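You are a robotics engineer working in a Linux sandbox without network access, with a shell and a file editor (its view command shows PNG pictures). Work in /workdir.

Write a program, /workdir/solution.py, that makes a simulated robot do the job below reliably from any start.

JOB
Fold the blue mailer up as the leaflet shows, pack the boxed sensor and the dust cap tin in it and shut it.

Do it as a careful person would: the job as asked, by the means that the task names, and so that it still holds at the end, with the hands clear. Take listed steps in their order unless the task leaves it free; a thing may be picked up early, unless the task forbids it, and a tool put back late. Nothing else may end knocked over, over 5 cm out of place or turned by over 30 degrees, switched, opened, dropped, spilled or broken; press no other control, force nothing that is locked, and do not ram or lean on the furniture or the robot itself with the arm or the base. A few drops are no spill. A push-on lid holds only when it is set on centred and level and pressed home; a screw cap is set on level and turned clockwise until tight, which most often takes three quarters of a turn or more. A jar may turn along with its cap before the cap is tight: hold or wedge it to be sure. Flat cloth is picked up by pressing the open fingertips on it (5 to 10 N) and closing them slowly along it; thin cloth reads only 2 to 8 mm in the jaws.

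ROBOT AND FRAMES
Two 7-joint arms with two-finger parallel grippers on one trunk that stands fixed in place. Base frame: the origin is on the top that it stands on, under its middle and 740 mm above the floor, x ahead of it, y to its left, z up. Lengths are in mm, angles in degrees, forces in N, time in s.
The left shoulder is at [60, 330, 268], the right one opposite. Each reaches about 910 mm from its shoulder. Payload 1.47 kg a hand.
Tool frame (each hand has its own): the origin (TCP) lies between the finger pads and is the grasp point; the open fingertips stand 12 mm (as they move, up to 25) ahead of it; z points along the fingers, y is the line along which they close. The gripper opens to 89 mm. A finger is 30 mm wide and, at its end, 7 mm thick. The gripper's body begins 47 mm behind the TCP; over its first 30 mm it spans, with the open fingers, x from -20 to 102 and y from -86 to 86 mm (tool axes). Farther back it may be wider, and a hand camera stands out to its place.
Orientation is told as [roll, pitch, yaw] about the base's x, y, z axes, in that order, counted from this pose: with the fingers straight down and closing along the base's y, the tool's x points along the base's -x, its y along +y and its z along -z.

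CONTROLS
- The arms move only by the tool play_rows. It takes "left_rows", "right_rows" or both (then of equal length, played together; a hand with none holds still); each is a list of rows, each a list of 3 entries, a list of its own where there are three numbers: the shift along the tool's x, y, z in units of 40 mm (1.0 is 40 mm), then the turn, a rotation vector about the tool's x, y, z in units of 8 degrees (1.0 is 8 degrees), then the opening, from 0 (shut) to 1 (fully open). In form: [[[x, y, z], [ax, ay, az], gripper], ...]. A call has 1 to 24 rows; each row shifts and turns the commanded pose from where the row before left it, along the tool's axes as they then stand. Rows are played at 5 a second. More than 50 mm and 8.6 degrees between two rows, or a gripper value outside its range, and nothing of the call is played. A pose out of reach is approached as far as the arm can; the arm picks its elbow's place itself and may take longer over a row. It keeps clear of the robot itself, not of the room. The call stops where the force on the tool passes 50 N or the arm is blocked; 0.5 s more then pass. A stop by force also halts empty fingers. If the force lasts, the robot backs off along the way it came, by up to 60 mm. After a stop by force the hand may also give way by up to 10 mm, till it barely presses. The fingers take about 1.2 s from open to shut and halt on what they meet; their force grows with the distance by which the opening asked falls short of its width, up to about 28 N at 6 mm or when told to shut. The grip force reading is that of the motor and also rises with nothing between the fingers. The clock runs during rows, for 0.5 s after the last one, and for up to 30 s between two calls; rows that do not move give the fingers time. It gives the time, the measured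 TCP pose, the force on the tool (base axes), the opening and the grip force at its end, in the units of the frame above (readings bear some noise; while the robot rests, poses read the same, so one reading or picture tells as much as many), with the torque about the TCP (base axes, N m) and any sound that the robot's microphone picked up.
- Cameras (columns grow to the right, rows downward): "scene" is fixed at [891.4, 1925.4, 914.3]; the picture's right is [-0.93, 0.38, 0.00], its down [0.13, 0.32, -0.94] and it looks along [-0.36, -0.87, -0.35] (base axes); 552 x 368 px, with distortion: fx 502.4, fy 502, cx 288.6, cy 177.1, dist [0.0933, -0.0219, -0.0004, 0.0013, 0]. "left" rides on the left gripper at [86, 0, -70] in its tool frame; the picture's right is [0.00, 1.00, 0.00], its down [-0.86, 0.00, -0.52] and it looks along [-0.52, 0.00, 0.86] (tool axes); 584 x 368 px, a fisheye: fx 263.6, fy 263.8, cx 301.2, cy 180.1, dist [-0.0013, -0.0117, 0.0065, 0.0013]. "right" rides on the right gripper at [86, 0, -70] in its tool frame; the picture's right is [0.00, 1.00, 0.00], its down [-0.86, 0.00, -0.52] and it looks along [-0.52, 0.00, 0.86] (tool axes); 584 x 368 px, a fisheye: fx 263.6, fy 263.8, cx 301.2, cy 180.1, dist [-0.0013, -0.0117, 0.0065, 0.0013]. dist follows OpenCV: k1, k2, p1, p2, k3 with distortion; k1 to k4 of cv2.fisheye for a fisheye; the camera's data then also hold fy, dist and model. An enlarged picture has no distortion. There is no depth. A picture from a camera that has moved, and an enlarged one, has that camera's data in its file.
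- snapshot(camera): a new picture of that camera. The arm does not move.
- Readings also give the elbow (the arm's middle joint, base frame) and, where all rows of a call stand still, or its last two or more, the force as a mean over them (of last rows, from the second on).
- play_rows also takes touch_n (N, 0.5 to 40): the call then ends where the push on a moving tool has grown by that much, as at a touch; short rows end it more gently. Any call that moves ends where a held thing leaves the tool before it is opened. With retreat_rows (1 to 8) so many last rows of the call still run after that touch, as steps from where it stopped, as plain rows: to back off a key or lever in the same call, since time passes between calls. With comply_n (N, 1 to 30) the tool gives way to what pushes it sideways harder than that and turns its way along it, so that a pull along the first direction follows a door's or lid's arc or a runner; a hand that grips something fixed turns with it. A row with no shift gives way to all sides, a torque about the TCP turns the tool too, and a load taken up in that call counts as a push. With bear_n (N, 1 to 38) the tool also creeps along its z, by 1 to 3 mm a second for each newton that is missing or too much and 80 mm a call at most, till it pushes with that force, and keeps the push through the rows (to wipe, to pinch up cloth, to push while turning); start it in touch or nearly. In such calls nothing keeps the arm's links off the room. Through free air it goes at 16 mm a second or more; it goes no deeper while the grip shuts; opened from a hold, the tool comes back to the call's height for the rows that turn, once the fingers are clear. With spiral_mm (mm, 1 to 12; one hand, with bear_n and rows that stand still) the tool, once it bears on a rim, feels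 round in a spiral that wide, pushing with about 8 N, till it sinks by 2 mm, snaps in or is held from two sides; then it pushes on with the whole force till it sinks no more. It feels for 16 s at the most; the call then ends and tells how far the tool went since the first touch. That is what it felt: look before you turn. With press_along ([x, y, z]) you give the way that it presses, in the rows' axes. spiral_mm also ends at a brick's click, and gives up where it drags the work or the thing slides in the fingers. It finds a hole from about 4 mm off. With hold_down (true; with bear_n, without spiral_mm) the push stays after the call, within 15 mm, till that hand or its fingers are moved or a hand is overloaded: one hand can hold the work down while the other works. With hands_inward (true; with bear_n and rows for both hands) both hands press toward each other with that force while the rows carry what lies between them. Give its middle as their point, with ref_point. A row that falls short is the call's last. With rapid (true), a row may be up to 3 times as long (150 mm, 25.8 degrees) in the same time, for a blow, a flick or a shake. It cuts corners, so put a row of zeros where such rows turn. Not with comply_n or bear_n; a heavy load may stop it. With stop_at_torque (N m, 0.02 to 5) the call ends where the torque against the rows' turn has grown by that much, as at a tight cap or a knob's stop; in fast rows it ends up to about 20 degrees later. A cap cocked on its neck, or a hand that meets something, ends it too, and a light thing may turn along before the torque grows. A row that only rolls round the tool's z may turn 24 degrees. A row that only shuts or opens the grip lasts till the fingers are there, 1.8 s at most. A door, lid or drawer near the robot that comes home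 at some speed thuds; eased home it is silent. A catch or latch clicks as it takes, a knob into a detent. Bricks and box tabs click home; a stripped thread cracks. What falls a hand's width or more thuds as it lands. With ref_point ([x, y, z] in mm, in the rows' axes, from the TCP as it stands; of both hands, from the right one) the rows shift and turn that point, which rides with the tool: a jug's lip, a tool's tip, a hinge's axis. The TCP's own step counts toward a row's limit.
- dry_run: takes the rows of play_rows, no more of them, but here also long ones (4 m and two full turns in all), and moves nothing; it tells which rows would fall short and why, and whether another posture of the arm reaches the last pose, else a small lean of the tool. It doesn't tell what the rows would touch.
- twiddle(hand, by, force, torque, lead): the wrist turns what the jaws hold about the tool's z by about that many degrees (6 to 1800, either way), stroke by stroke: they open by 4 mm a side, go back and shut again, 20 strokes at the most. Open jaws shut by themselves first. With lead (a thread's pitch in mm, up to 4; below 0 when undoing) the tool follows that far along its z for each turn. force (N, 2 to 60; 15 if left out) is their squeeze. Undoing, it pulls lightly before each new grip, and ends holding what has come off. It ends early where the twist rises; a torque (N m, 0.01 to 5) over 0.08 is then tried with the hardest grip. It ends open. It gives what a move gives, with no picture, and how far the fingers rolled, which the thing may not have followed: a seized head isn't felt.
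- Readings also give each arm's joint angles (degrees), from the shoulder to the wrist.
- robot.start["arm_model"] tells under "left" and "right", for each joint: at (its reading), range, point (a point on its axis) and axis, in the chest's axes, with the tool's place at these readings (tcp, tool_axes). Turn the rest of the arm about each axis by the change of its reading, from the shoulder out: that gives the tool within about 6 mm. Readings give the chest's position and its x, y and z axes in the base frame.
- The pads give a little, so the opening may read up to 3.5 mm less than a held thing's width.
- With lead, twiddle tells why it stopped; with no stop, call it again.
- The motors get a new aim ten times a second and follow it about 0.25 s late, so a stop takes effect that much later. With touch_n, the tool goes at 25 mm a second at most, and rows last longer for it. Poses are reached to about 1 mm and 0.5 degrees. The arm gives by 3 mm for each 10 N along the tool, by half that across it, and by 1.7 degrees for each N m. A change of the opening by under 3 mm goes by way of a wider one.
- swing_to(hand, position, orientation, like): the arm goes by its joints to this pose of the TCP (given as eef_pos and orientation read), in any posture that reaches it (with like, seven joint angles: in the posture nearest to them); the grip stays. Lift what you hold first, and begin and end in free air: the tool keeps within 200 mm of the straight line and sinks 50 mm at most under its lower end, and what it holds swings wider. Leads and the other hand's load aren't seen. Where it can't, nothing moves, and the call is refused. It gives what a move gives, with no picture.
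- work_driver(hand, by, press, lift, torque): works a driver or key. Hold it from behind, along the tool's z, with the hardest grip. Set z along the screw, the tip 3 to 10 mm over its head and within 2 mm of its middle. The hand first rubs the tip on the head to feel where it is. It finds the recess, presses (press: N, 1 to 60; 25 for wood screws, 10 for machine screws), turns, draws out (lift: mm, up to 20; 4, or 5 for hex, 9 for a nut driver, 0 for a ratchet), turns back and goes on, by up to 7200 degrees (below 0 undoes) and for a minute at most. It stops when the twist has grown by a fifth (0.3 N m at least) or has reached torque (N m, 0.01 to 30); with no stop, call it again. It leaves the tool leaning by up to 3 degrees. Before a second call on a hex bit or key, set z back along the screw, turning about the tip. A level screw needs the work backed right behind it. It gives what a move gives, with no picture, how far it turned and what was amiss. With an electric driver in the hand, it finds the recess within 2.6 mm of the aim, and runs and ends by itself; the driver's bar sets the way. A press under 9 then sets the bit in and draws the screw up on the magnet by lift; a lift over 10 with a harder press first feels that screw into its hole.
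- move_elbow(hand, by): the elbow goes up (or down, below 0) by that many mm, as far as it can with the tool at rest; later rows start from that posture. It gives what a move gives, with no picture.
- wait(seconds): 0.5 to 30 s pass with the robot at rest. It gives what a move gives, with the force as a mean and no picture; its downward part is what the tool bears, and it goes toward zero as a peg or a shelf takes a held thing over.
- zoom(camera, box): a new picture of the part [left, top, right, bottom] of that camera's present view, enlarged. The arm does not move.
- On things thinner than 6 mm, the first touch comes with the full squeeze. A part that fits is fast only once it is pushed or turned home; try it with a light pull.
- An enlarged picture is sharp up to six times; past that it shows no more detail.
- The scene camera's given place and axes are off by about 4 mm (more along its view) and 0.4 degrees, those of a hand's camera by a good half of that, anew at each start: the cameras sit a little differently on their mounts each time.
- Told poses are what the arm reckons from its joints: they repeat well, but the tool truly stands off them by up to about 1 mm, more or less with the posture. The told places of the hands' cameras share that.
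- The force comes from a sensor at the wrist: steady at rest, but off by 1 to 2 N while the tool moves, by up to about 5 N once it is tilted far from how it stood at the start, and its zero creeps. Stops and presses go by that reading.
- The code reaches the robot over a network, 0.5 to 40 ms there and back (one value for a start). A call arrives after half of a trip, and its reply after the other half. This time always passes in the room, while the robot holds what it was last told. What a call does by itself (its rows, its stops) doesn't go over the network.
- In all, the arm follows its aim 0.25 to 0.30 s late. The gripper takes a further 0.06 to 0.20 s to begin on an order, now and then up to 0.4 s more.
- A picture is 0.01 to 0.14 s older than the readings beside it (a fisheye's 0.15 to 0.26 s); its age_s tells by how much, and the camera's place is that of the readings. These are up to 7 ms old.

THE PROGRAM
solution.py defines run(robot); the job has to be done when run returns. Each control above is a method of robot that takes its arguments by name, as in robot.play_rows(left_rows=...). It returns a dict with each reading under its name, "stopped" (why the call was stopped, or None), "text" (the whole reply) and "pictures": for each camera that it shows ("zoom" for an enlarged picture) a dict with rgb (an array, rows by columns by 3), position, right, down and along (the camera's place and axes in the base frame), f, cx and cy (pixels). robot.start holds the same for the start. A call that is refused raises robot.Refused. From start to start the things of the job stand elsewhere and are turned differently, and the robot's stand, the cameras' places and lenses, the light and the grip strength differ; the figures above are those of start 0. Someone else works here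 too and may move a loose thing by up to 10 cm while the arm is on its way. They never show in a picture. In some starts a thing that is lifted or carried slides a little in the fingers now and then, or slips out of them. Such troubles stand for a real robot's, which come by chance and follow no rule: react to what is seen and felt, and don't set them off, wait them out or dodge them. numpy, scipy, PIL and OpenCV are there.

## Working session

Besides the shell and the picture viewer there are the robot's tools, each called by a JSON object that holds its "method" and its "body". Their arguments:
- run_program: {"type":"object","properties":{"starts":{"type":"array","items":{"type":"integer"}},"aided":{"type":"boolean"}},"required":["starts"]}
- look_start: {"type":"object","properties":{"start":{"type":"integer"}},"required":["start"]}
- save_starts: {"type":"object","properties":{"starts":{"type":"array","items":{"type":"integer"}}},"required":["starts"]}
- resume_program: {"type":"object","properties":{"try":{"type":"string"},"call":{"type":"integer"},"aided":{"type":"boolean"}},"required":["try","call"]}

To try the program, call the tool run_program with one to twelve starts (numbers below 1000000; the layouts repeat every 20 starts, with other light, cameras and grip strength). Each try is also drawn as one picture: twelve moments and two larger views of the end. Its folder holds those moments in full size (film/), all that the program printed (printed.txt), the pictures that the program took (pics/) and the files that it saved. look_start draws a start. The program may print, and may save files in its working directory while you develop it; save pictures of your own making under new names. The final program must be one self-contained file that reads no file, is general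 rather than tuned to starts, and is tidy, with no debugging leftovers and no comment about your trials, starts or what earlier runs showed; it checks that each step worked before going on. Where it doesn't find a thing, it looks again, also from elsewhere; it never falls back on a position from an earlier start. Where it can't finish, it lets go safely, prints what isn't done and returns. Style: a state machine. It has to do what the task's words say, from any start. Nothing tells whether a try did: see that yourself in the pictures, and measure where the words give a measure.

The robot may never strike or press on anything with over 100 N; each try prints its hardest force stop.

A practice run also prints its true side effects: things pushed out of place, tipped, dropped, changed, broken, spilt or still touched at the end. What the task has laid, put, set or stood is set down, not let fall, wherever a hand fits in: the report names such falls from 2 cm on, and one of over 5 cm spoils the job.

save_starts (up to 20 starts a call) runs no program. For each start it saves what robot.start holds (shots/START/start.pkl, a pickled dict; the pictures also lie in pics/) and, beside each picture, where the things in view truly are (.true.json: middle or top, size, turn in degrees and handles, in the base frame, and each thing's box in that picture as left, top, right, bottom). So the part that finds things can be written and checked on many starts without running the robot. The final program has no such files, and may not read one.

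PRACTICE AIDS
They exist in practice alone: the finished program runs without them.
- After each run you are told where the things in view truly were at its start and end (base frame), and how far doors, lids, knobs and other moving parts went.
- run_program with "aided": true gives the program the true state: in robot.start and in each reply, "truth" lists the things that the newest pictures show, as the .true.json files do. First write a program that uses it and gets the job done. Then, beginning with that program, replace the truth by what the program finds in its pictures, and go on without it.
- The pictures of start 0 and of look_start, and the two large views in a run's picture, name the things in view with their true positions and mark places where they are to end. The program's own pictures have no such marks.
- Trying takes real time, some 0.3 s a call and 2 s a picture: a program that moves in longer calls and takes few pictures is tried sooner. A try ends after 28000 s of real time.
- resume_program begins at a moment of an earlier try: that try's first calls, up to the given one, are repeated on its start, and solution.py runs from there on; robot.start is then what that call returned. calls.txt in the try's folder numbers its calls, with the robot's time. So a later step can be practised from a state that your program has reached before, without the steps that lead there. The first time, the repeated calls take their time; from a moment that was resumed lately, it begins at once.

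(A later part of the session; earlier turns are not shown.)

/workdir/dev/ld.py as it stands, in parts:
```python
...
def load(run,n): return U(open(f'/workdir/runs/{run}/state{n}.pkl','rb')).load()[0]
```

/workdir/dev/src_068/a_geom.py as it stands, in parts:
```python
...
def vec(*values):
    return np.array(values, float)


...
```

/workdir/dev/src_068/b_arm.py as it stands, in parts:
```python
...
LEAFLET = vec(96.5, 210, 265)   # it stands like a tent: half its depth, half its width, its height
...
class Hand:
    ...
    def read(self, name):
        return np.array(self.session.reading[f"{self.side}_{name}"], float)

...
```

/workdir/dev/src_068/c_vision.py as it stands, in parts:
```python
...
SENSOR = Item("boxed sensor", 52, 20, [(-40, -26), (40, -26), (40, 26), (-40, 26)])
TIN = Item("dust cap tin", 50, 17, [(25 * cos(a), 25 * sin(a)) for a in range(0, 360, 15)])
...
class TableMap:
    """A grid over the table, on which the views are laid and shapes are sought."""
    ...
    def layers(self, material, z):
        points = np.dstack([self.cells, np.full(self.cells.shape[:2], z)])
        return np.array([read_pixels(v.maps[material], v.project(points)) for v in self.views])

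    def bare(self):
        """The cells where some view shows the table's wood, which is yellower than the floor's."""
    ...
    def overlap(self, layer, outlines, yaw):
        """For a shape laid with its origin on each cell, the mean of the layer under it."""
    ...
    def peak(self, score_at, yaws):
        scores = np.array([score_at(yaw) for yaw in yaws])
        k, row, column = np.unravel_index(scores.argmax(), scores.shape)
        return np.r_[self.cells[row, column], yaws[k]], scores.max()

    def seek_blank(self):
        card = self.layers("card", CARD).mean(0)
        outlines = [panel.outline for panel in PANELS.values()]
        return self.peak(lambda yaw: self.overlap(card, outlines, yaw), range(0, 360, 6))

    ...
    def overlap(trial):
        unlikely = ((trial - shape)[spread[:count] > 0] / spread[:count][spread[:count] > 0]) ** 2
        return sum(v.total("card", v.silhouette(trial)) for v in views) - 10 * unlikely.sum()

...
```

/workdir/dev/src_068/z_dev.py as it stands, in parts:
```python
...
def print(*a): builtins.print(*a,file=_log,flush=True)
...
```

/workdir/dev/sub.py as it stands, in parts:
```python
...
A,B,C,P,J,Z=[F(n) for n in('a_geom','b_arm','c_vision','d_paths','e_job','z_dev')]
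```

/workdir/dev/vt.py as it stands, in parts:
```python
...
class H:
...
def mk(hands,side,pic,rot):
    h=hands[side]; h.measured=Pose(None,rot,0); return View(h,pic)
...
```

```bash
cd /workdir; sed -n 600,900p src/e_job.py; cat src/z_dev.py
```

```text
        self.move_hold(tipping, rest=2)
        if holder.measured.gap < 1.2:
            raise Trouble("the front wall slipped out of the fingers")
        lever.move(self.mailer.path(entry[1:]), rest=1)
        self.move_hold(tipping[::-1])
        holder.grip(24, rest=0)
        self.hold = None
        self.mailer.expect("front", 84, 6)
        holder.move(self.mailer.path(floor_hold_path(grip)), rest=2)
        holder.bear(LIGHT_HOLD_FORCE)
        lever.move(self.mailer.path(lift), step=9, rest=2)
        lever.move(self.mailer.path([under_lid(a) for a in (55, 40, 28)]))
        self.mailer.expect("back", 35, 10)
        holder.move([shifted(holder.pose, UP * 20)])

    def fold_ears(self, side):
        hand, sign = self.bring_to(SIDE_STATIONS[side]), suffix(side)
        paths = {"back ear" + sign: ear_path(side, 1), "front ear" + sign: ear_path(side, -1)}
        todo = [ear for ear in paths if self.mailer[ear] < 70]
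        whole = [pose for ear in todo for part in paths[ear] for pose in part]
        self.go(hand, self.mailer.path(whole + sum(side_wall_paths(side), [])))
        for ear in todo:
            fold, back = map(self.mailer.path, paths[ear])
            hand.move(fold[:2])
            hand.move(fold[2:], step=15)
            self.session.wait(4)
            hand.move(back, step=25)
            self.mailer.expect(ear, 90, 15)
        self.locate(3)
        if min(self.mailer[ear] for ear in paths) < 60:
            raise Trouble("an ear still stands out")

    def nudge_back(self, hand, way, push):
        """Sets the back wall upright; while it leans, its ear stands too high for the side wall."""
        hand.move(self.mailer.path(way))
        hand.move(self.mailer.path(push), step=12, rest=5)
        hand.move(self.mailer.path(way[::-1]), step=25)
        self.mailer.expect("back", 86, 4)

    def raise_side(self, hand, side, other_flat):
        """The holder tips the blank so that a finger gets under the side flap, which is then raised."""
        entry, rise, roll, tuck = map(self.mailer.path, side_wall_paths(side))
        self.approach(hand, entry + rise + roll + tuck)
        if other_flat:
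            self.nudge_back(hand, *back_wall_nudge(side))
        hand.move(entry[:2])
        grip, (roll_by, pivot) = self.hold.grip, (7, 216) if other_flat else (6, 90)
        self.move_hold([heeled(grip, 90, -side * roll_by, 0, vec(-side * pivot, 0, 0))])
        hand.move(entry[2:])
        self.move_hold([pinching(grip)])
        hand.move(rise, step=20)
        hand.move(roll, step=10, rest=3)
        return tuck

    def regain_side(self, hand, side, other_flat):
        """Takes up a side wall that has sprung back."""
        way, push = back_wall_nudge(side)
        regain, tuck = regain_path(side, np.clip(self.mailer["outer" + suffix(side)], 38, 55))
        self.go(hand, self.mailer.path((way[2:] + push if other_flat else []) + regain + tuck))
        if other_flat:
            self.nudge_back(hand, way[2:], push)
        hand.move(self.mailer.path(regain[:1]), rest=2)
        hand.move(self.mailer.path(regain[1:]), step=12)
        return self.mailer.path(tuck)

    def lock_side(self, side):
        """Raises a side wall, rolls its inner half over the ears and presses its tabs into the floor."""
        hand, sign = self.bring_to(SIDE_STATIONS[side]), suffix(side)
        flat, sprung, locked = ({crease + sign: (angle, slack) for crease, angle in zip(SIDE_CREASES, angles)}
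                                for angles, slack in (((3, 0, 0), 3), ((50, 45, 58), 12), ((90, 91, 88), 3)))
        take_up = self.raise_side if self.mailer["outer" + sign] < 25 else self.regain_side
        tuck = take_up(hand, side, self.mailer["outer" + suffix(-side)] < 45)
        self.mailer.expect_all(sprung)
        if hand.move(tuck, step=5, touch_n=14):
            raise Trouble("the side wall's inner half does not go down")
        clicked = self.seat_tabs(hand, side)
        self.mailer.expect_all(locked)
        if not clicked:
            self.decide([flat, sprung, locked])
        if self.mailer["outer" + sign] < 82:
            raise Trouble("the side wall's tabs do not hold")
        self.mailer.expect_all({"front ear" + sign: (90, 0), "back ear" + sign: (90, 0)})
        self.front_rest = 89

    def seat_tabs(self, hand, side):
        """Squeezes the two halves of the wall together and presses on its top. True if both tabs click."""
        clicks = self.session.clicks
        for lean in (8, 12, 16):
            for pose in self.mailer.path(squeeze_path(side, lean)):
                hand.move([pose], step=3, turn=1.5, rest=2)
            if hand.measured.gap < 13:
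                hand.press_down(15, rows=8)
                break
        hand.grip(36, rest=1)
        hand.move([at_height(hand.pose, 80)])
        top = self.mailer.path([astride(side, 79, 80, 0)])[0]
        hand.move([top], rest=2)
        for force in (18, 28):
            hand.move([at_height(top, 68)])
            hand.press_down(force, rows=8)
            hand.move([at_height(top, 90)])
            hand.take_readings()
            if self.session.clicks - clicks >= 2:
                break
        hand.move([at_height(top, 130)])
        return self.session.clicks - clicks >= 2

    def pack(self, item, spot, rot):
        """Sets the item down on the mailer's floor. Gives the hand that did it."""
        self.let_go()
        self.locate()
        way = to_base(self.mailer.place, [(np.sign(self.in_mailer(item)[0]) * 170, -35, 0), (*spot, 0)])
        hand, path = self.pick(item, [Goal(rot_z(self.mailer.place[2]) @ rot, way[:, :2], 76, CARD)])
        hand.move(path[:2], step=30)
        before = self.mailer.place
        self.look(4)
        above, down, free = self.mailer.path([Pose(to_local(before, p.tip), rot_z(-before[2]) @ p.rot, p.gap)
                                              for p in path[-3:]])
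        if self.set_down(hand, item, above, down, free):
            self.items[item.name] = self.carried(item, path[0], down)
        return hand

    def look_inside(self, hand, item):
        """Measures the item from above the open mailer; raises Trouble if it is not in there."""
        x = self.in_mailer(item)[0] if self.is_inside(item) else 0
        self.approach(hand, self.mailer.path([Pose(vec(x, 0, 150), nodding(FRONT, 8), 78)]))
        self.look(4)
        view = self.views[self.hands.index(hand)]
        if not self.refine_item(item, view):
            self.seek_item(item)
            self.refine_item(item, view)
        if not self.is_inside(item):
            raise Trouble(f"the {item.name} is not in the mailer")

    def pack_sensor(self):
        """The sensor is set down where the fingers fit beside it, and then pushed toward the -x wall."""
        rot = nodding(FRONT, 8)
        hand = self.free_hand() if self.is_inside(SENSOR) else self.pack(SENSOR, (-17, 0), rot)
        for _ in range(3):
            self.look_inside(hand, SENSOR)
            x = self.in_mailer(SENSOR)[0]
            if x < SENSOR_SPOT[0] + 4:
                return
            start, end = x + 43, SENSOR_SPOT[0] + 39
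            path = self.mailer.path([Pose(vec(x, 0, z), rot, 0) for x, z in
                                     ((start, 100), (start, 11), (end, 11), (end + 8, 11), (end + 8, 100))])
            hand.move(path[:1], rest=2)
            hand.move(path[1:2])
            hand.move(path[2:3], step=8)
            hand.move(path[3:])
            self.items[SENSOR.name] = np.r_[to_base(self.mailer.place, (*SENSOR_SPOT, 0))[:2], self.items[SENSOR.name][2]]
        raise Trouble("the boxed sensor does not slide to its place")

    def pack_tin(self):
        if not self.is_inside(TIN):
            self.look_inside(self.pack(TIN, TIN_SPOT, nodding((1, -1, 0), 8)), TIN)

    def fold_wing(self, side):
        wing = "wing" + suffix(side)
        if self.mailer[wing] >= 85:
            return
        hand = self.bring_to(LID_STATIONS[side])
        fold, back = map(self.mailer.path, wing_path(side))
        self.approach(hand, fold + back)
        hand.move(fold[:2])
        hand.move(fold[2:-1], step=12)
        hand.move(fold[-1:], rest=3)
        self.session.wait(5)
        hand.move(back, step=20)
        self.mailer.expect_all({wing: (93, 10), "back": (90, 3)})

    def fold_tuck(self):
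        if self.mailer["tuck"] >= 35:
            return
        hand = self.bring_to(LID_STATIONS[-1])
        fold, back = map(self.mailer.path, tuck_path(-1))
        self.go(hand, fold + back + self.mailer.path(sum(wing_path(-1), [])))
        hand.move(fold[:2])
        hand.move(fold[2:3], rest=2)
        if hand.measured.gap < 1.2:
            raise Trouble("the tuck flap is not between the fingers")
        hand.move(fold[3:], rest=4)
        hand.move(back)
        self.mailer.expect_all({"tuck": (55, 10), "lid": (0, 5)})

    def check_flaps(self):
        """Gives the state that folds a flap again if that one would not go into the box."""
        hand = self.hold.hand if self.hold else self.left
        self.stand_back(hand.other)
        self.let_go()
        self.inspect(hand=hand)
        for crease, least, state in (("wing+", 85, "fold the right wing"), ("tuck", 35, "fold the tuck flap"),
                                     ("wing-", 85, "fold the left wing")):
            if self.mailer[crease] < least:
                return state
        return None

    def measure_lid(self):
        """Looks from both sides, and takes the position of the lid that explains the views best."""
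        for hand in self.hands:
            self.stand_back(hand)
        self.decide([{"lid": (lid, 10), "tuck": (tuck, 10 if lid < 60 else 0)}
                     for lid, tuck in ((90, 90), (72, 100), (45, 65), (20, 65), (0, 55))], moved=20)
        self.inspect()

    def shut(self):
        """One hand backs the box; the other guides the tuck flap in and presses the lid home."""
        hand, stop, lid = self.left, self.right, self.mailer["lid"]
        catch, swing, home = shut_paths(max(0, lid))
        if lid >= 62:
            catch, swing, home = [shifted(home[1], UP * 30)], home[1:2], home[2:]
        self.go(stop, self.mailer.path(backstop_path()))
        self.expect_unmoved()
        stop.move(self.mailer.path(backstop_path()[:2]))
        stop.move(self.mailer.path(backstop_path()[2:]), step=10)
        backed = self.mailer.shape[:3] = self.mailer.place + rot_z(self.mailer.place[2]) @ FRONT * 2
        hand.travel(self.mailer.path([at_height(catch[0], self.clear_height)] + catch + swing + home), self.clear_height)
        self.expect_unmoved(8)
        self.mailer.shape[:3] = backed
        hand.move(self.mailer.path(catch[:1]))
        hand.move(self.mailer.path(catch), step=10, rest=2)
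        if not hand.move(self.mailer.path(swing), step=15, turn=7.5, rest=2, touch_n=20):
            hand.move(self.mailer.path(home), step=10, touch_n=20)
            self.session.wait(15)
        hand.move([shifted(hand.pose, UP * 10)], step=3)
        hand.move([shifted(hand.pose, UP * 120)])
        stop.move(self.mailer.path(backstop_path()[1::-1]))
        self.measure_lid()
        if self.mailer["lid"] < 86:
            raise Trouble("the lid does not stay shut")
        for hand in self.hands:
            self.stand_back(hand)


# Each state: the step that does it, that step's arguments, and the state that follows unless the
# step names another. A state whose step is in trouble is entered again.
STATES = {
    "find the things": (Job.survey, (), "make room"),
    "make room": (Job.clear_table, (), "raise the front wall"),
    "raise the front wall": (Job.raise_front, (), "set the front wall"),
    "set the front wall": (Job.set_front, (), "raise the back wall"),
    "raise the back wall": (Job.raise_back, (), "fold the left ears"),
    "fold the left ears": (Job.fold_ears, (-1,), "lock the left wall"),
    "lock the left wall": (Job.lock_side, (-1,), "fold the right ears"),
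    "fold the right ears": (Job.fold_ears, (1,), "lock the right wall"),
    "lock the right wall": (Job.lock_side, (1,), "pack the sensor"),
    "pack the sensor": (Job.pack_sensor, (), "pack the tin"),
    "pack the tin": (Job.pack_tin, (), "fold the right wing"),
    "fold the right wing": (Job.fold_wing, (1,), "fold the tuck flap"),
    "fold the tuck flap": (Job.fold_tuck, (), "fold the left wing"),
    "fold the left wing": (Job.fold_wing, (-1,), "check the flaps"),
    "check the flaps": (Job.check_flaps, (), "shut the lid"),
    "shut the lid": (Job.shut, (), None),
}
TRIES = 4


def work(job, state):
    entries = Counter()
    while state:
        entries[state] += 1
        if entries[state] > TRIES:
            job.withdraw()
            print("Not done: " + ", ".join(list(STATES)[list(STATES).index(state):]) + ".")
            return
        step, arguments, following = STATES[state]
        job.retry = entries[state] - 1
        try:
            state = step(job, *arguments) or following
        except (Trouble, job.session.robot.Refused) as trouble:
            print(f"Could not {state}: {trouble}.")
            job.withdraw()
    print("The mailer is folded, packed and shut.")


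def run(robot):
    work(Job(robot), "find the things")


# ======== dev hooks
import builtins,pickle,time,traceback,os,copy
np.set_printoptions(precision=1,suppress=True,linewidth=250)
_log=open('log.txt','w'); _T0=time.time(); D={'calls':0,'truth':{},'fresh':[],'looks':0,'job':None}
LAYOUTS=[(199,81,126),(243,254,331),(223,203,41),(244,224,113),(285,76,58),(261,89,79),(211,130,90),(326,239,129),(257,184,118),(229,176,104),(44,-161,193),(221,192,100),(272,335,100),(205,85,107),(147,163,59),(201,207,108),(284,242,88),(172,144,102),(216,234,89),(97,-155,256)]
def print(*a): builtins.print(*a,file=_log,flush=True)
TN={'floor':'FLOOR','front':'front wall','back':'back wall','lid':'lid','tuck':'tuck flap'}
for _s,_n in(('-','left'),('+','right')):
    TN.update({'front ear'+_s:_n+' front ear','back ear'+_s:_n+' back ear','outer'+_s:_n+' outer wall','top'+_s:_n+' wall top','inner'+_s:_n+' inner wall','wing'+_s:_n+' lid wing'})
def _short(c): return 'FL' if c=='floor' else ''.join(w[0] for w in c.split())+(c[-1] if c[-1] in'+-' else '')
_call=Session.call
def call(s,control,**kw):
    try: r=_call(s,control,**kw); D['calls']+=1
    except s.robot.Refused as e:
        print('    refused',control,str(e)[:100],kw.get('hand'),np.round(kw.get('position',[0])),np.round(kw.get('like',[0]))); raise
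    if 'truth' in r and control=='snapshot':
        tr=r['truth']; tr=tr.get('things',tr) if isinstance(tr,dict) else tr
        for t in tr: n=t['name'].replace('blue mailer ',''); D['truth'][n]=t; D['fresh'].append(n)
    where=lambda:'/'.join(f.name for f in traceback.extract_stack()[:-2] if f.name not in('call','play','move','run','work','<module>','step','f','_run_code','_run_module_as_main'))[-60:]
    if r.get('stopped') and not('touch_n' in kw): print('    STOP',r['t'],r['stopped'][:70],where())
    if 'out of reach' in r.get('text',''): print('    REACH',r['t'],where(),[l[:200] for l in r['text'].split('\n') if 'reach' in l],[np.round(r[h+'_joint angles']) for h in('left','right') if h+'_rows' in kw],[np.round(r[h+'_eef_pos']) for h in('left','right') if h+'_rows' in kw])
    m=re.search(r'heard:(.*)',r.get('text',''))
    if m: print('    heard',r['t'],m.group(1)[:60])
    if WATCH and control=='play_rows' and any(w in where() for w in WATCH):
        Rz=rot_z(D['job'].mailer.place[2]); print(f"    t{r['t']} n{len(kw.get('left_rows') or kw.get('right_rows'))}",*[f"{h[0]} F{(np.array(r[h+'_force'])@Rz).round()} p{to_local(D['job'].mailer.place,r[h+'_eef_pos'])} g{r[h+'_finger_gap']} q{np.round(r[h+'_joint angles']) if h in JOINTS else ''}" for h in('left','right')])
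    if VERBOSE==2 and control!='snapshot': print(f"    {control} t{r['t']} L{np.round(r['left_force'])} z{r['left_eef_pos'][2]} R{np.round(r['right_force'])} z{r['right_eef_pos'][2]}",where()[-28:],[l[:150] for l in r['text'].split('\n') if 'bear' in l or 'push' in l or 'press' in l])
    elif control=='play_rows':
        h='left' if 'left_rows' in kw else 'right'; F=np.array(r[h+'_force'])
        if VERBOSE or (np.linalg.norm(F)>32 and 'bear_n' not in kw): print(f"    {h[0]} t{r['t']} F{F.round()} gap{r[h+'_finger_gap']}",where())
    return r
Session.call=call
_snap=Workbench.snap
def snap(s,hands=None): D['fresh']=[]; return _snap(s,hands)
Workbench.snap=snap
def tplace(n): t=D['truth'][n]; return vec(*t['centre'][:2],t['yaw'])
_fit=fit_mailer
def fit_mailer(views,shape,spread,hands=()):
    f=_fit(views,shape,spread,hands); D['looks']+=1; j=D['job']; T=D['truth']; fr=D['fresh']
    e=''
    if 'blue mailer' in fr or 'inside' in fr:
        if 'blue mailer' in fr:
            p=tplace('blue mailer'); e=f"err{np.r_[to_local(p,(*f.shape[:2],0))[:2],wrap(f.shape[2]-p[2])]}"+(f" tilt{T['blue mailer']['tilt']}" if T['blue mailer'].get('tilt') else '')
    seen=D.setdefault('seen',{}); cur={c:(a,T[TN[c]]['now'] if TN[c] in fr else seen.get(c,(0,0))[1]) for c,a in zip(CREASES,f.shape[3:])}
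    ch={c:v for c,v in cur.items() if abs(v[0]-seen.get(c,(0,0))[0])>4 or abs(v[1]-seen.get(c,(0,0))[1])>2}; seen.update(ch)
    ang=' '.join(f"{_short(c)}{a:.0f}/{t:.0f}" if TN[c] in fr else f"{_short(c)}{a:.0f}" for c,(a,t) in ch.items())
    print(f"  L{D['looks']} t{j.session.reading['t']:.0f} {f.shape[:3].round()} {e} ag{f.agreement:.2f} o{f.overlap:.0f} d{f.doubt[:2].max():.1f} {ang}")
    pickle.dump(([(v.hand.side,v.picture,v.tool,v.hand.mount_error) for v in views],shape,spread,f.shape,{n:T[n] for n in fr}),open(f"look{D['looks']}.pkl",'wb'))
    return f
_fi=fit_item
def fit_item(view,item,guess,foot=0.0):
    p,sh=_fi(view,item,guess,foot); t=D['truth'].get(item.name) if item.name in D['fresh'] else None
    print(f"  item {item.name} {p.round()} share{sh:.2f}",f"err{(p-tplace(item.name))[:2]} z{t['centre'][2]} tilt{t['tilt']}" if t else '',f"in box {to_local(D['job'].mailer.place,(*p[:2],0))[:2]}" if foot else ''); return p,sh
def peek(tag):
    j=D['job']; D['fresh']=[]; j.session.call('snapshot',camera='scene'); T=D['truth']; fr=D['fresh']
    b=f"{tplace('blue mailer').round()}" if 'blue mailer' in fr else ''
    last=D.setdefault('last',{}); now={c:T[TN[c]]['now'] for c in CREASES if TN[c] in fr}; ch={c:a for c,a in now.items() if abs(a-last.get(c,0))>1.5}; last.update(ch)
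    if 'blue mailer' in fr and T['blue mailer'].get('tilt'): b+=f" tilt{T['blue mailer']['tilt']}"
    if b==last.get('b'): b=''
    else: last['b']=b
    print(f"   <{tag}> t{j.session.reading['t']:.0f} {b}",' '.join(f"{_short(c)}{a:.0f}" for c,a in ch.items()))
def _peeked(fn):
    def f(h,*a,**k):
        c=traceback.extract_stack()[-2]
        how=INJECT.get(D.get('layout'))
        if how and not D.get('inj') and fn.__name__=='move' and how[0] in c.line:
            D['inj']=1; fn(h,list(a[0])[:how[1]],*a[1:],**k); print('    INJECTED',how); raise Trouble('injected')
        if c.name in PEEK and fn.__name__=='move' and any(w in c.line for w in SPLIT):
            path=list(a[0]); k.pop('touch_n',0) if 'NOTOUCH' in SPLIT else 0
            for i,p in enumerate(path):
                kk=dict(k)
                if i<len(path)-1: kk.pop('rest',0)
                r=fn(h,[p],*a[1:],**kk); peek(f"{c.line[10:24]}#{i} F{(h.read('force')@rot_z(D['job'].mailer.place[2])).round()} O{(h.other.read('force')@rot_z(D['job'].mailer.place[2])).round()} g{h.measured.gap:.0f}")
                if r: break
            return r
        r=fn(h,*a,**k)
        if c.name in PEEK: peek(f"{c.line[5:34]} F{(h.read('force')@rot_z(D['job'].mailer.place[2])).round()} O{(h.other.read('force')@rot_z(D['job'].mailer.place[2])).round()} g{h.measured.gap:.0f} z{h.measured.tip[2]:.0f}")
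        return r
    return f
Hand.move=_peeked(Hand.move); Hand.press_down=_peeked(Hand.press_down); Hand.bear=_peeked(Hand.bear)
_travel=Hand.travel
def travel(h,path,height):
    if VERBOSE: 
        p=h.plan([opened(at_height(path[0],max(height,path[0].tip[2])),h.gap)]+list(path),h.other.posture); print('    travel',h.side,h.pose.tip,h.posture[0].round(),'->',path[0].tip,round(p.score),None if p.postures is None else p.postures[0].round())
    _travel(h,path,height)
    if VERBOSE: print('    arrived',h.posture[0].round())
Hand.travel=travel
def _wrap_state(name,fn):
    def step(job,*a):
        print(f"== {name} call{D['calls']} t{job.session.reading['t']} real{time.time()-_T0:.0f}")
        if not FAKE:
            s=job.session; keep=s.robot; s.robot=None; v=job.views; job.views=[]; rd=s.reading; s.reading={k:x for k,x in rd.items() if k not in('pictures','truth')}
            save_state(job,name); s.robot=keep; job.views=v; s.reading=rd
        if name in STOP_AT: raise SystemExit
        if name=='make room': D.setdefault('layout',int(np.argmin(np.linalg.norm(np.array(LAYOUTS)-job.mailer.place,axis=1))))
        return fn(job,*a)
    return step
class _P(pickle.Pickler):
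    def persistent_id(s,o): return o.__name__ if isinstance(o,type) and globals().get(o.__name__) is o and o.__module__==__name__ else None
class _U(pickle.Unpickler):
    def persistent_load(s,n): return globals()[n]
def save_state(job,name):
    with open(f"state{D['calls']}.pkl",'wb') as f: _P(f).dump((job,name))
for _n,(_f,_a,_x) in list(STATES.items()): STATES[_n]=(_wrap_state(_n,_f),_a,_x)
def run(robot):
    if 'arm_model' in robot.start and not RESUME: job,state=Job(robot),'find the things'
    else:
        opts=[(_U(open(f'/workdir/runs/{r}/state{n}.pkl','rb')).load(),n) for r,n in RESUME]
        (job,state),D['calls']=min(opts,key=lambda o:abs(o[0][0].session.reading['t']-robot.start['t'])); job.session.robot=robot; job.__dict__.setdefault('front_rest',89); job.retry=0; job.mailer.shape=job.mailer.shape if len(job.mailer.slack)==len(CREASES) else np.insert(job.mailer.shape,3,0); job.mailer.slack=job.mailer.slack if len(job.mailer.slack)==len(CREASES) else np.insert(job.mailer.slack,0,0); [h.__dict__.setdefault('leaflet',None) for h in job.hands]
    D['job']=job
    try: work(job,state)
    except SystemExit: pass
    except Exception: print(traceback.format_exc())
    print('end t',job.session.reading['t'],'real',round(time.time()-_T0))
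```

```bash
cd /workdir; cat dev/ov.py; cat dev/vt.py | head -40; cat dev/kin.py; cat dev/st10b.py; ls runs/069_start10 runs/069_start10/pics; ls shots | head -50
```

```text
# overlay of logged looks: ov.py run n1 n2 ...
import sys; exec(open('/workdir/dev/vt.py').read())
def load(run,n):
    vs,shape,spread,fit,T=pickle.load(open(f'/workdir/runs/{run}/look{n}.pkl','rb')); hands={'left':H(),'right':H()}; V=[]
    for side,pic,rot,me in vs: hands[side].mount_error=me; V.append(mk(hands,side,pic,rot))
    return V,shape,spread,fit,T
if __name__=='__main__':
    rows=[]
    for n in sys.argv[2:]:
        V,shape,spread,fit,T=load(sys.argv[1],n); rows.append(np.hstack([overlay(v,fit) for v in V[:2]]))
    cv2.imwrite('/tmp/a.png',np.vstack(rows)[...,::-1])
import pickle,time,types,os
os.chdir('/workdir')
for f in('a_geom','b_arm','c_vision'): exec(open(f'src/{f}.py').read())
np.set_printoptions(precision=1,suppress=True,linewidth=200)
class H:
    def __init__(s): s.mount_error=np.zeros(6)
def mk(hands,side,pic,rot):
    h=hands[side]; h.measured=Pose(None,rot,0); return View(h,pic)
def overlay(v,shape,k=1):
    im=cv2.resize(v.picture['rgb'],None,fx=k,fy=k,interpolation=cv2.INTER_CUBIC)
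    for p in v.project(on_panels(shape,OUTLINE,OUTLINE_PANEL)): cv2.circle(im,tuple(((p+.5)*k-.5).round().astype(int).tolist()),0,(255,255,0),-1)
    for p in silhouette_edges(v,shape,2)[2]: cv2.circle(im,tuple(((p+.5)*k-.5).round().astype(int).tolist()),1,(0,255,0),-1)
    return im
import numpy as np,pickle,sys,time
G={'__name__':'sol'}
for f in('a_geom','b_arm','c_vision','d_paths','e_job'): exec(compile(open(f'/workdir/src/{f}.py').read(),f,'exec'),G)
globals().update({k:v for k,v in G.items() if not k.startswith('__')})
np.set_printoptions(precision=1,suppress=True,linewidth=200)
class R_:
    class Refused(Exception): pass
    def __init__(s,n): s.start=pickle.load(open(f'/workdir/shots/{n}/start.pkl','rb'))
def mkjob(n,place=None):
    j=Job(R_(n))
    if place is not None: j.mailer=Mailer(vec(*place))
    return j
import os; os.environ['OMP_NUM_THREADS']=os.environ['OPENBLAS_NUM_THREADS']='1'
exec(open('/workdir/dev/kin.py').read())
LEAF={10:vec(459,-83,-11),19:vec(567,-88,12)}
_lr=leaflet_room
def leaflet_room(place,points):
    wall=to_base(place,[(96.5,210,0),(96.5,-210,0)])[:,0].max()
    return np.minimum(_lr(place,points),wall-points[...,0])
G['leaflet_room']=leaflet_room
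def mir(path,m): return path if m>0 else [Pose(p.tip*vec(-1,1,1),np.diag([-1,1,1.])@p.rot@np.diag([1,-1,1.]),p.gap) for p in path]
BOX={'front':90,'back':90,**{c+k:90 for c in('outer','top','inner','front ear','back ear') for k in'+-'}}
def outline(states):
    pts=[]
    for st in states:
        m=Mailer(vec(0,0,0))
        for c,a in st.items(): m.expect(c,a,0)
        pts.append(m.outline()[::2])
    return np.vstack(pts)
def fits(j,place,O):
    p=to_base(place,O)
    if leaflet_room(j.left.leaflet,p).min()<12 or p[:,0].min()<-120 or p[:,1].max()>600: return False
    hi=p[p[:,2]>6]
    return all(np.hypot(*(hi[:,:2]-c).T).min()>r for c,r in(((60,330),72),((60,-330),72),((0,0),58)))
def sc(hand,place,path,cut=0):
    p=placed(vec(*place),path); r=min(map(hand.hand_room,p))
    if r<cut: return r
    w=np.array([q.tip-q.rot[:,2]*272 for q in p]); d=np.linalg.norm(w-hand.arm.foot-UP*268,axis=1)
    if d.min()<195 or d.max()>720: return -50
    return hand.plan(p).score
if __name__=='__main__':
  for n in (10,19):
    j=mkjob(n)
    for h in j.hands: h.leaflet=LEAF[n]
    grid=list(product(range(130,401,30),range(-280,401,40),range(0,360,15)))
    behind,push,back=back_wall_push()
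    lever=[at_height(under_lid(0,100),130),under_lid(0,100),under_lid(0)]+[under_lid(a) for a in range(10,131,20)]+behind+push
    O=outline([{'front':90,'back':a} for a in(0,15,45,90,145)])
    g=[p for p in grid if fits(j,p,O)]; print(n,'wall places',len(g),flush=True)
    for hand,m in product(j.hands,(1,-1)):
        res=[(sc(hand,p,mir(lever,m)),p) for p in g]; res=[r for r in res if r[0]>0]; out=[]
        print(n,'lever',hand.side,m,len(res),sorted({p[2] for s,p in res}),flush=True)
        for s,p in res:
            best=(-99,)
            for gx,cam in product((-45,50),(-1,1)):
                gr=Grip(gx,cam); rot=pinching(gr).rot
                path=[pinching(gr),heeled(gr,80,17,11,vec(60,271,0)),Pose(vec(0,15,8),rot,0)]
                best=max(best,(sc(hand.other,p,mir(path,m)),gr))
            fb=(-99,)
            if best[0]>0:
                for az,c in product((60,-60),(-120,-90,90)):
                    rot=tool_axes(-(sin(15)*vec(cos(az),sin(az),0)+cos(15)*UP),vec(cos(c),sin(c),0))
                    fb=max(fb,(sc(hand.other,p,mir([Pose(vec(187,0,9),rot,0)],m)),az,c))
            out.append((round(min(s,best[0],fb[0])),p,round(s),round(best[0]),tuple(best[1]),round(fb[0]),fb[1:]))
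        out.sort(reverse=True)
        for o in out[:8]: print('    ',o,flush=True)
    for s in(-1,1):
        w=[p for e in(1,-1) for part in ear_path(s,e) for p in part[::2]]+sum(side_wall_paths(s),[])[::2]+(back_wall_nudge(s)[0])
        st={'front':90,'back':90}
        if s==1: st.update({'outer-':90,'top-':90,'inner-':90,'front ear-':90,'back ear-':90})
        O=outline([st,{**st,'outer'+suffix(s):20}]); g=[p for p in grid if fits(j,p,O)]
        for hand in j.hands:
            out=[]
            for p in g:
                a=sc(hand.other,p,[pinching(Grip(-55*s,-s))])
                if a>0: a=min(a,sc(hand,p,w))
                if a>0: out.append((round(a),p))
            print(n,'side',s,'worker',hand.side,len(out),sorted(out,reverse=True)[:12],flush=True)
    O=outline([BOX]); g=[p for p in grid if fits(j,p,O)]
    for s in(-1,1):
        w=sum(wing_path(s),[])[::2]
        for hand in j.hands:
            out=[]
            for p in g:
                a=sc(hand.other,p,[pinching(Grip(0,-s))])
                if a>0: a=min(a,sc(hand,p,w))
                if a>0: out.append((round(a),p,round(sc(hand,p,sum(tuck_path(s),[])[::2])),round(sc(hand,p,mir(backstop_path(),-s))),round(sc(hand.other,p,sum(shut_paths(0),[])[::2]))))
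            print(n,'lid',s,'worker',hand.side,len(out),sorted(out,key=lambda o:-min(o[0],*o[2:]))[:8],flush=True)
runs/069_start10:
calls.txt
film
film.png
pics
printed.txt
solution.py
views.pkl

runs/069_start10/pics:
000_left.json
000_left.png
000_right.json
000_right.png
000_scene.json
000_scene.png
008_left.json
008_left.png
009_right.json
009_right.png
016_left.json
016_left.png
017_right.json
017_right.png
0
1
10
11
12
13
14
15
16
17
18
19
2
3
4
5
6
7
8
9
```

{"method": "look_start", "body": {"start": 10}}

```text
t: 0.0
left_eef_pos: [460.7, -42.9, 268.4]
left_orientation: [0.0, 0.0, 0.0]
left_force: [0.0, 0.0, 0.0]
left_torque: [0.0, 0.0, 0.0]
left_finger_gap: 88.7
left_grasp_force: 0.1
left_joint angles: [36.7, 14.0, 7.2, 92.9, -1.8, 73.2, -135.8]
left_elbow: [153.0, 252.0, 540.0]
right_eef_pos: [286.9, -441.5, 233.7]
right_orientation: [-0.1, 0.1, 0.0]
right_force: [0.0, 0.0, 0.0]
right_torque: [0.0, 0.0, 0.0]
right_finger_gap: 88.7
right_grasp_force: 0.1
right_joint angles: [-52.1, -49.1, 20.7, 152.7, 15.9, 75.0, 137.6]
right_elbow: [-42.1, -169.0, 496.8]
chest position: [0.1, -0.0, 268.0]
chest axes: [[1.0, 0.0004, 0.0], [-0.0004, 1.0, 0.0], [0.0, 0.0, 1.0]]
pictures: runs/070_start10/pics/000_scene.png, runs/070_start10/pics/000_right.png, runs/070_start10/pics/000_left.png
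```

```bash
cd /workdir; cat > dev/mont.py <<'E'
import sys,cv2,numpy as np,glob
rows=[]
for r in sys.argv[1:]:
    rows.append(np.hstack([cv2.imread(f'/workdir/runs/{r}/pics/{n}.png') for n in('008_left','009_right')]))
    rows.append(np.hstack([cv2.imread(f'/workdir/runs/{r}/pics/{n}.png') for n in('016_left','017_right')]))
cv2.imwrite('/tmp/a.png',np.vstack(rows))
E
python3 dev/mont.py 069_start10 069_start19; python3 -c "
import cv2,numpy as np
a=cv2.imread('/workdir/runs/070_start10/pics/000_scene.png'); b=cv2.imread('/workdir/runs/069_start19/pics/000_scene.png')
cv2.imwrite('/tmp/b.png',cv2.resize(np.hstack([a,b]),None,fx=1.5,fy=1.5,interpolation=cv2.INTER_CUBIC))"
```

```text
(no output)
```

View /tmp/a.png

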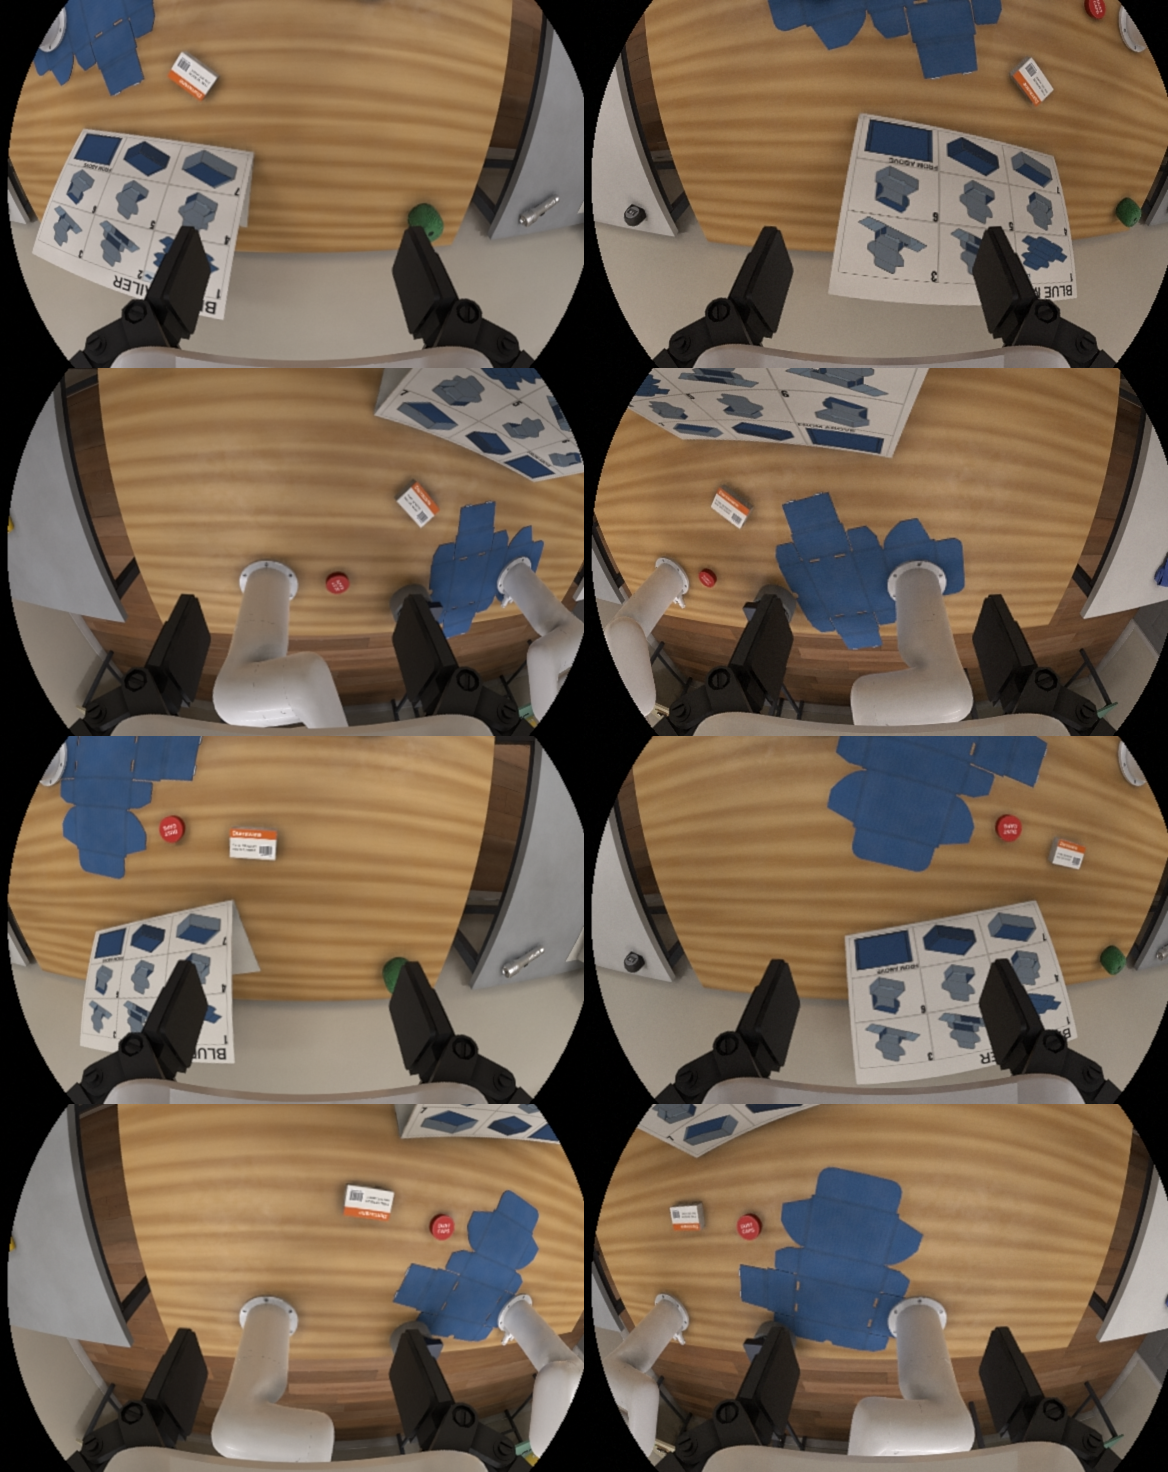

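View /tmp/b.png

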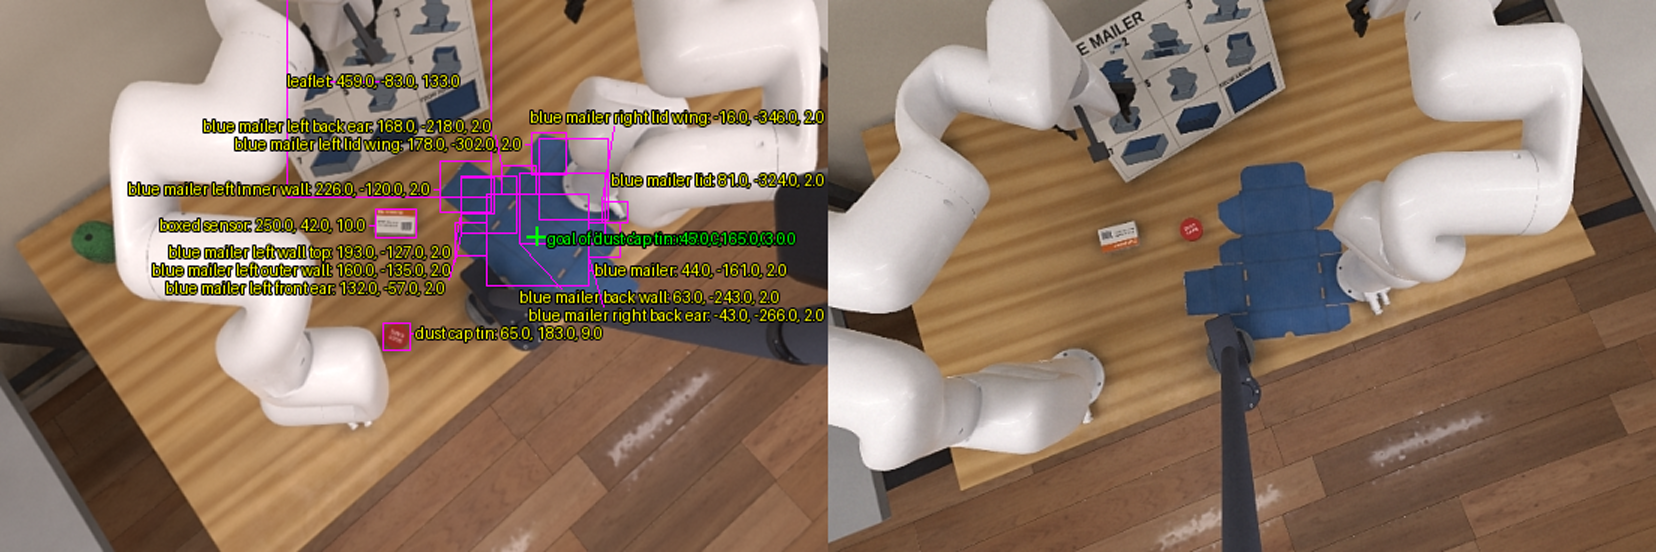

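```bash
cd /workdir; cat dev/sub.py; cat dev/fake2.py; cat > /tmp/e1.py <<'E'
exec(open('/workdir/dev/sub.py').read())
C('''CELL, CORNER, SIZE = 4.0, vec(-200, -660), (220, 350)''','''CELL, CORNER, SIZE = 4.0, vec(-200, -660), (260, 350)''')
C('''    def seek_item(self, item):
        if item is TIN:''','''    def far_edge(self):
        """How far ahead the table's wood is seen."""
        wide = self.bare()[abs(self.cells[:, 0, 1]) < 500].sum(0) * self.CELL > 120
        return self.cells[0, wide, 0].max(initial=0)

    def seek_leaflet(self):
        """Its paper hides the table's wood, which shows in front of it and at both of its ends."""
        def box(x0, x1, y0, y1):
            return [(x0, y0), (x1, y0), (x1, y1), (x0, y1)]

        depth, width, _ = LEAFLET
        foot, front = box(-depth, -30, -width, width), box(-depth - 24, -depth, -width, width)
        ends = [box(-depth, -60, end * width, end * (width + 24)) for end in (1, -1)]
        wood = self.bare().astype("f")
        paper = (1 - wood) * (self.layers("white", 0) + self.layers("card", 0)).max(0).clip(0, 1)
        return self.peak(lambda yaw: self.overlap(paper, [foot], yaw) * self.overlap(wood, [front], yaw)
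                         * (1 + self.overlap(wood, ends, yaw)) / 2, np.arange(-40, 41, 1.5))

    def seek_item(self, item):
        if item is TIN:''')
E
python3 /tmp/e1.py; cat > dev/lf.py <<'E'
exec(open('/workdir/dev/vt.py').read())
ims=[]
for n in (10,30,19,39,0,12):
    pairs=pickle.load(open(f'runs/069_start{n}/views.pkl','rb')); hands={'left':H(),'right':H()}
    F,O=[TableMap([mk(hands,s,p,r) for s,p,r,me in pair]) for pair in pairs]
    t=time.time(); B=TableMap(F.views+O.views)
    print(n,'edge',O.far_edge(),F.far_edge(),'leaf',F.seek_leaflet(),B.seek_leaflet(),'O',O.seek_leaflet(),round(time.time()-t,1))
    print('    blank',O.seek_blank(),O.seek_item(SENSOR),O.seek_item(TIN))
    ims.append(np.vstack([np.dstack([T.bare()*255,T.layers('white',0).max(0)*160,T.layers('card',0).max(0).clip(0,1)*255]) for T in(F,O)]))
cv2.imwrite('/tmp/a.png',np.hstack(ims)[...,::-1].astype('u1'))
E
python3 dev/lf.py
```

```text
class F:
    def __init__(s,n): s.p='/workdir/src/'+n+'.py'; s.s=open(s.p).read()
    def __call__(s,a,b,n=1):
        assert s.s.count(a)>=1,a
        assert n==0 or s.s.count(a)==n,(a,s.s.count(a))
        s.s=s.s.replace(a,b); open(s.p,'w').write(s.s)
    def between(s,a,b,new):
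        i=s.s.index(a); j=s.s.index(b,i); s.s=s.s[:i]+new+s.s[j:]; open(s.p,'w').write(s.s)
A,B,C,P,J,Z=[F(n) for n in('a_geom','b_arm','c_vision','d_paths','e_job','z_dev')]
# kinematic stand-in for the final-style code, with perception stubs
import sys,builtins,os,pickle,json,glob,time,traceback
import numpy as np
os.makedirs('/tmp/fk',exist_ok=True); os.chdir('/tmp/fk')
G={'__name__':'sol'}
for f in('a_geom','b_arm','c_vision','d_paths','e_job'): exec(compile(open(f'/workdir/src/{f}.py').read(),f,'exec'),G)
globals().update({k:v for k,v in G.items() if not k.startswith('__')})
np.set_printoptions(precision=1,suppress=True,linewidth=200)
V=int(os.environ.get('V',0))
class Fake:
    class Refused(Exception): pass
    def __init__(s,n):
        s.start=pickle.load(open(f'/workdir/shots/{n}/start.pkl','rb')); s.t=0; s.tr={}
        for f in glob.glob(f'/workdir/shots/{n}/pics/*.true.json'):
            d=json.load(open(f))
            for t in (d['things'] if isinstance(d,dict) else d): s.tr[t['name']]=t
        s.arm={h:Kinematics(s.start,h) for h in('left','right')}
        s.q={h:np.array(s.start[h+'_joint angles'])[None] for h in s.arm}; s.g={h:88.8 for h in s.arm}
        s.p={h:(np.array(s.start[h+'_eef_pos']),Rotation.from_euler('xyz',s.start[h+'_orientation'],degrees=True).as_matrix()@TOOL_ZERO) for h in s.arm}; s.n=0; s.job=None; s.warns=0; s.sw=0
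    def stack(s): return [f.name for f in traceback.extract_stack() if f.filename in('e_job','b_arm') and f.name not in('call','play','move','work','run')]
    def gap(s,h):
        g=s.g[h]; st=s.stack()
        if g==0 and ('pinch' in st or 'fold_tuck' in st or s.job and s.job.is_holding(getattr(s.job,h))): return 2.9
        if abs(g-40)<.01 or abs(g-38)<.01: return g+12 if ('pick' in st or 'pack' in st or 'clear_table' in st) else g
        return g
    def reply(s,**k):
        s.n+=1; r={'t':round(s.t,1),'stopped':None,'text':'heard: click, click',**k}
        for h in s.arm: r.update({h+'_eef_pos':s.p[h][0].tolist(),h+'_orientation':Rotation.from_matrix(s.p[h][1]@TOOL_ZERO).as_euler('xyz',degrees=True).tolist(),h+'_force':s.force(h),h+'_torque':[0,0,0],h+'_finger_gap':s.gap(h),h+'_joint angles':s.q[h][0].tolist(),h+'_grasp_force':0})
        return r
    def force(s,h): return [0,0,max(0,(3-s.pose(h).tip[2])*4) if 'bear' in s.stack() else 0]
    def pose(s,h): p,R=s.p[h]; return Pose(p+R[:,2]*finger_length(s.g[h]),R,s.g[h])
    def play_rows(s,left_rows=None,right_rows=None,**kw):
        W={}
        for h,rows in(('left',left_rows),('right',right_rows)):
            for d,w,g in rows or []:
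                assert len(rows)<=24 and np.linalg.norm(d)*40<=50.01 and np.linalg.norm(w)*8<=8.61 and 0<=g<=1,(d,w,g)
                p,R=s.p[h]; s.p[h]=p,R=p+R@np.array(d)*40,R@turn_matrix(np.array(w)*8); s.g[h]=round(g*88.8,4)
                s.q[h],ok=s.arm[h].solve(s.pose(h),s.q[h],12)
                v={'sh':np.linalg.norm(hand_balls(s.pose(h))[:4]-s.arm['left' if h=='right' else 'right'].foot-UP*268,axis=1).min()-197,'ik':0 if ok[0] else -1,'room':s.arm[h].room(s.q[h])[0]+3,'arms':gap_between(s.arm['left'].links(s.q['left'])[0,:-2],LINK_RADII[:-2],s.arm['right'].links(s.q['right'])[0],LINK_RADII)+5,'hands':hands_gap([s.pose('left')],[s.pose('right')])+22}
                for k in v:
                    if v[k]<min(0,W.get(k,0)): W[k]=round(float(v[k]))
        s.t+=0.5+0.2*len(left_rows or right_rows)
        if W: s.warns+=1; builtins.print('  WARN call',s.n,'t',round(s.t),'left' if left_rows else 'right',W,s.stack()[-4:])
        return s.reply()
    def swing_to(s,hand,position,orientation,like):
        if os.environ.get('NOSWING'): raise s.Refused()
        s.sw+=1
        if V: builtins.print('  swing',hand,np.array(position),s.stack()[-5:-2])
        s.p[hand]=np.array(position),Rotation.from_euler('xyz',orientation,degrees=True).as_matrix()@TOOL_ZERO; s.t+=1+abs(np.array(like)-s.q[hand]).max()/40; s.q[hand]=np.array(like)[None]; return s.reply()
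    def wait(s,seconds): s.t+=seconds; return s.reply()
    def snapshot(s,camera): return s.reply(pictures={camera:None})
def stubs(r):
    class V_:
        def __init__(s,hand,p): s.hand=hand
    G['View']=V_
    tp=lambda n:vec(*r.tr[n]['centre'][:2],r.tr[n]['yaw'])
    TableMap.seek_blank=lambda s:(tp('blue mailer'),1)
    TableMap.seek_item=lambda s,item:(r.job.items.get(item.name,tp(item.name) if item.name in r.tr else None),1)
    TableMap.bare=lambda s:(s.cells[...,0]<356)&(s.cells[...,1]>-400)&(s.cells[...,0]>0)
    def fm(views,shape,spread,hands=()):
        return Fit(shape.copy(),np.zeros(len(shape)),1,shape[3+CREASES.index("lid")])
    def mb(s,angles,tipped=()): s.mailer.expect('back',angles[-1],5); return angles[-1]
    Job.measure_back=mb
    G['fit_mailer']=fm; G['fit_item']=lambda v,i,g,f=0:(g,1)
for n in map(int,sys.argv[1:]):
    r=Fake(n); stubs(r); job=r.job=Job(r); t0=time.process_time(); builtins.print('#### start',n)
    S=G['STATES']
    if not hasattr(Job,'_w'):
        Job._w=1
        def wr(name,fn):
            def f(job,*a):
                t=time.process_time(); res=fn(job,*a)
                if V: builtins.print('==',name,'t',round(job.session.robot.t),'cpu',round(time.process_time()-t,1),job.mailer.place)
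                return res
            return f
        for k,(f,a,x) in list(S.items()): S[k]=(wr(k,f),a,x)
    try: work(job,'find the things')
    except Exception: traceback.print_exc()
    builtins.print('t',round(r.t),'calls',r.n,'swings',r.sw,'warns',r.warns,'cpu',round(time.process_time()-t0))
10 edge 500.0 680.0 leaf (array([460., -92., -10.]), np.float32(0.81616366)) (array([460., -88., -10.]), np.float32(0.85274225)) O (array([456., -84., -13.]), np.float32(0.8348893)) 2.5
    blank (array([  48., -160.,  192.]), np.float32(0.7087413)) (array([252.,  40., 230.]), np.float32(0.7038669)) (array([ 72., 180.,   0.]), np.float32(0.83054423))
30 edge 500.0 824.0 leaf (array([460., -84., -10.]), np.float32(0.83747035)) (array([460. , -84. , -11.5]), np.float32(0.88620126)) O (array([456., -88., -10.]), np.float32(0.85309696)) 2.5
    blank (array([  44., -164.,  192.]), np.float32(0.67411137)) (array([248.,  36., 230.]), np.float32(0.7324903)) (array([ 68., 176.,   0.]), np.float32(0.8335015))
19 edge 512.0 728.0 leaf (array([564., -92.,  11.]), np.float32(0.8200633)) (array([568., -92.,  11.]), np.float32(0.8416275)) O (array([556. , -88. ,   6.5]), np.float32(0.6699574)) 2.4
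    blank (array([ 100., -160.,  258.]), np.float32(0.79405004)) (array([316., 152.,  90.]), np.float32(0.64818)) (array([280.,  -4.,   0.]), np.float32(0.75928676))
39 edge 516.0 732.0 leaf (array([568., -88.,  11.]), np.float32(0.79991704)) (array([568., -92.,  11.]), np.float32(0.8216515)) O (array([560. , -92. ,   6.5]), np.float32(0.66915524)) 2.4
    blank (array([ 100., -156.,  258.]), np.float32(0.78994626)) (array([320., 148.,  90.]), np.float32(0.6606166)) (array([284.,   0.,   0.]), np.float32(0.82870376))
0 edge 376.0 836.0 leaf (array([ 328., -108.,  -19.]), np.float32(0.28531688)) (array([ -4., 488.,  29.]), np.float32(0.41717076)) O (array([ -4., 488.,  29.]), np.float32(0.41717076)) 2.4
    blank (array([200.,  84., 126.]), np.float32(0.8196539)) (array([ 228., -216.,  320.]), np.float32(0.705371)) (array([ 244., -316.,    0.]), np.float32(0.8376801))
12 edge 420.0 836.0 leaf (array([228. , 356. , -17.5]), np.float32(0.4035277)) (array([180. , 368. , -38.5]), np.float32(0.46521252)) O (array([180. , 368. , -38.5]), np.float32(0.46581483)) 2.4
    blank (array([268., 340., 102.]), np.float32(0.76448)) (array([ 224., -120.,  170.]), np.float32(0.66216135)) (array([260.,  -4.,   0.]), np.float32(0.8281794))
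```

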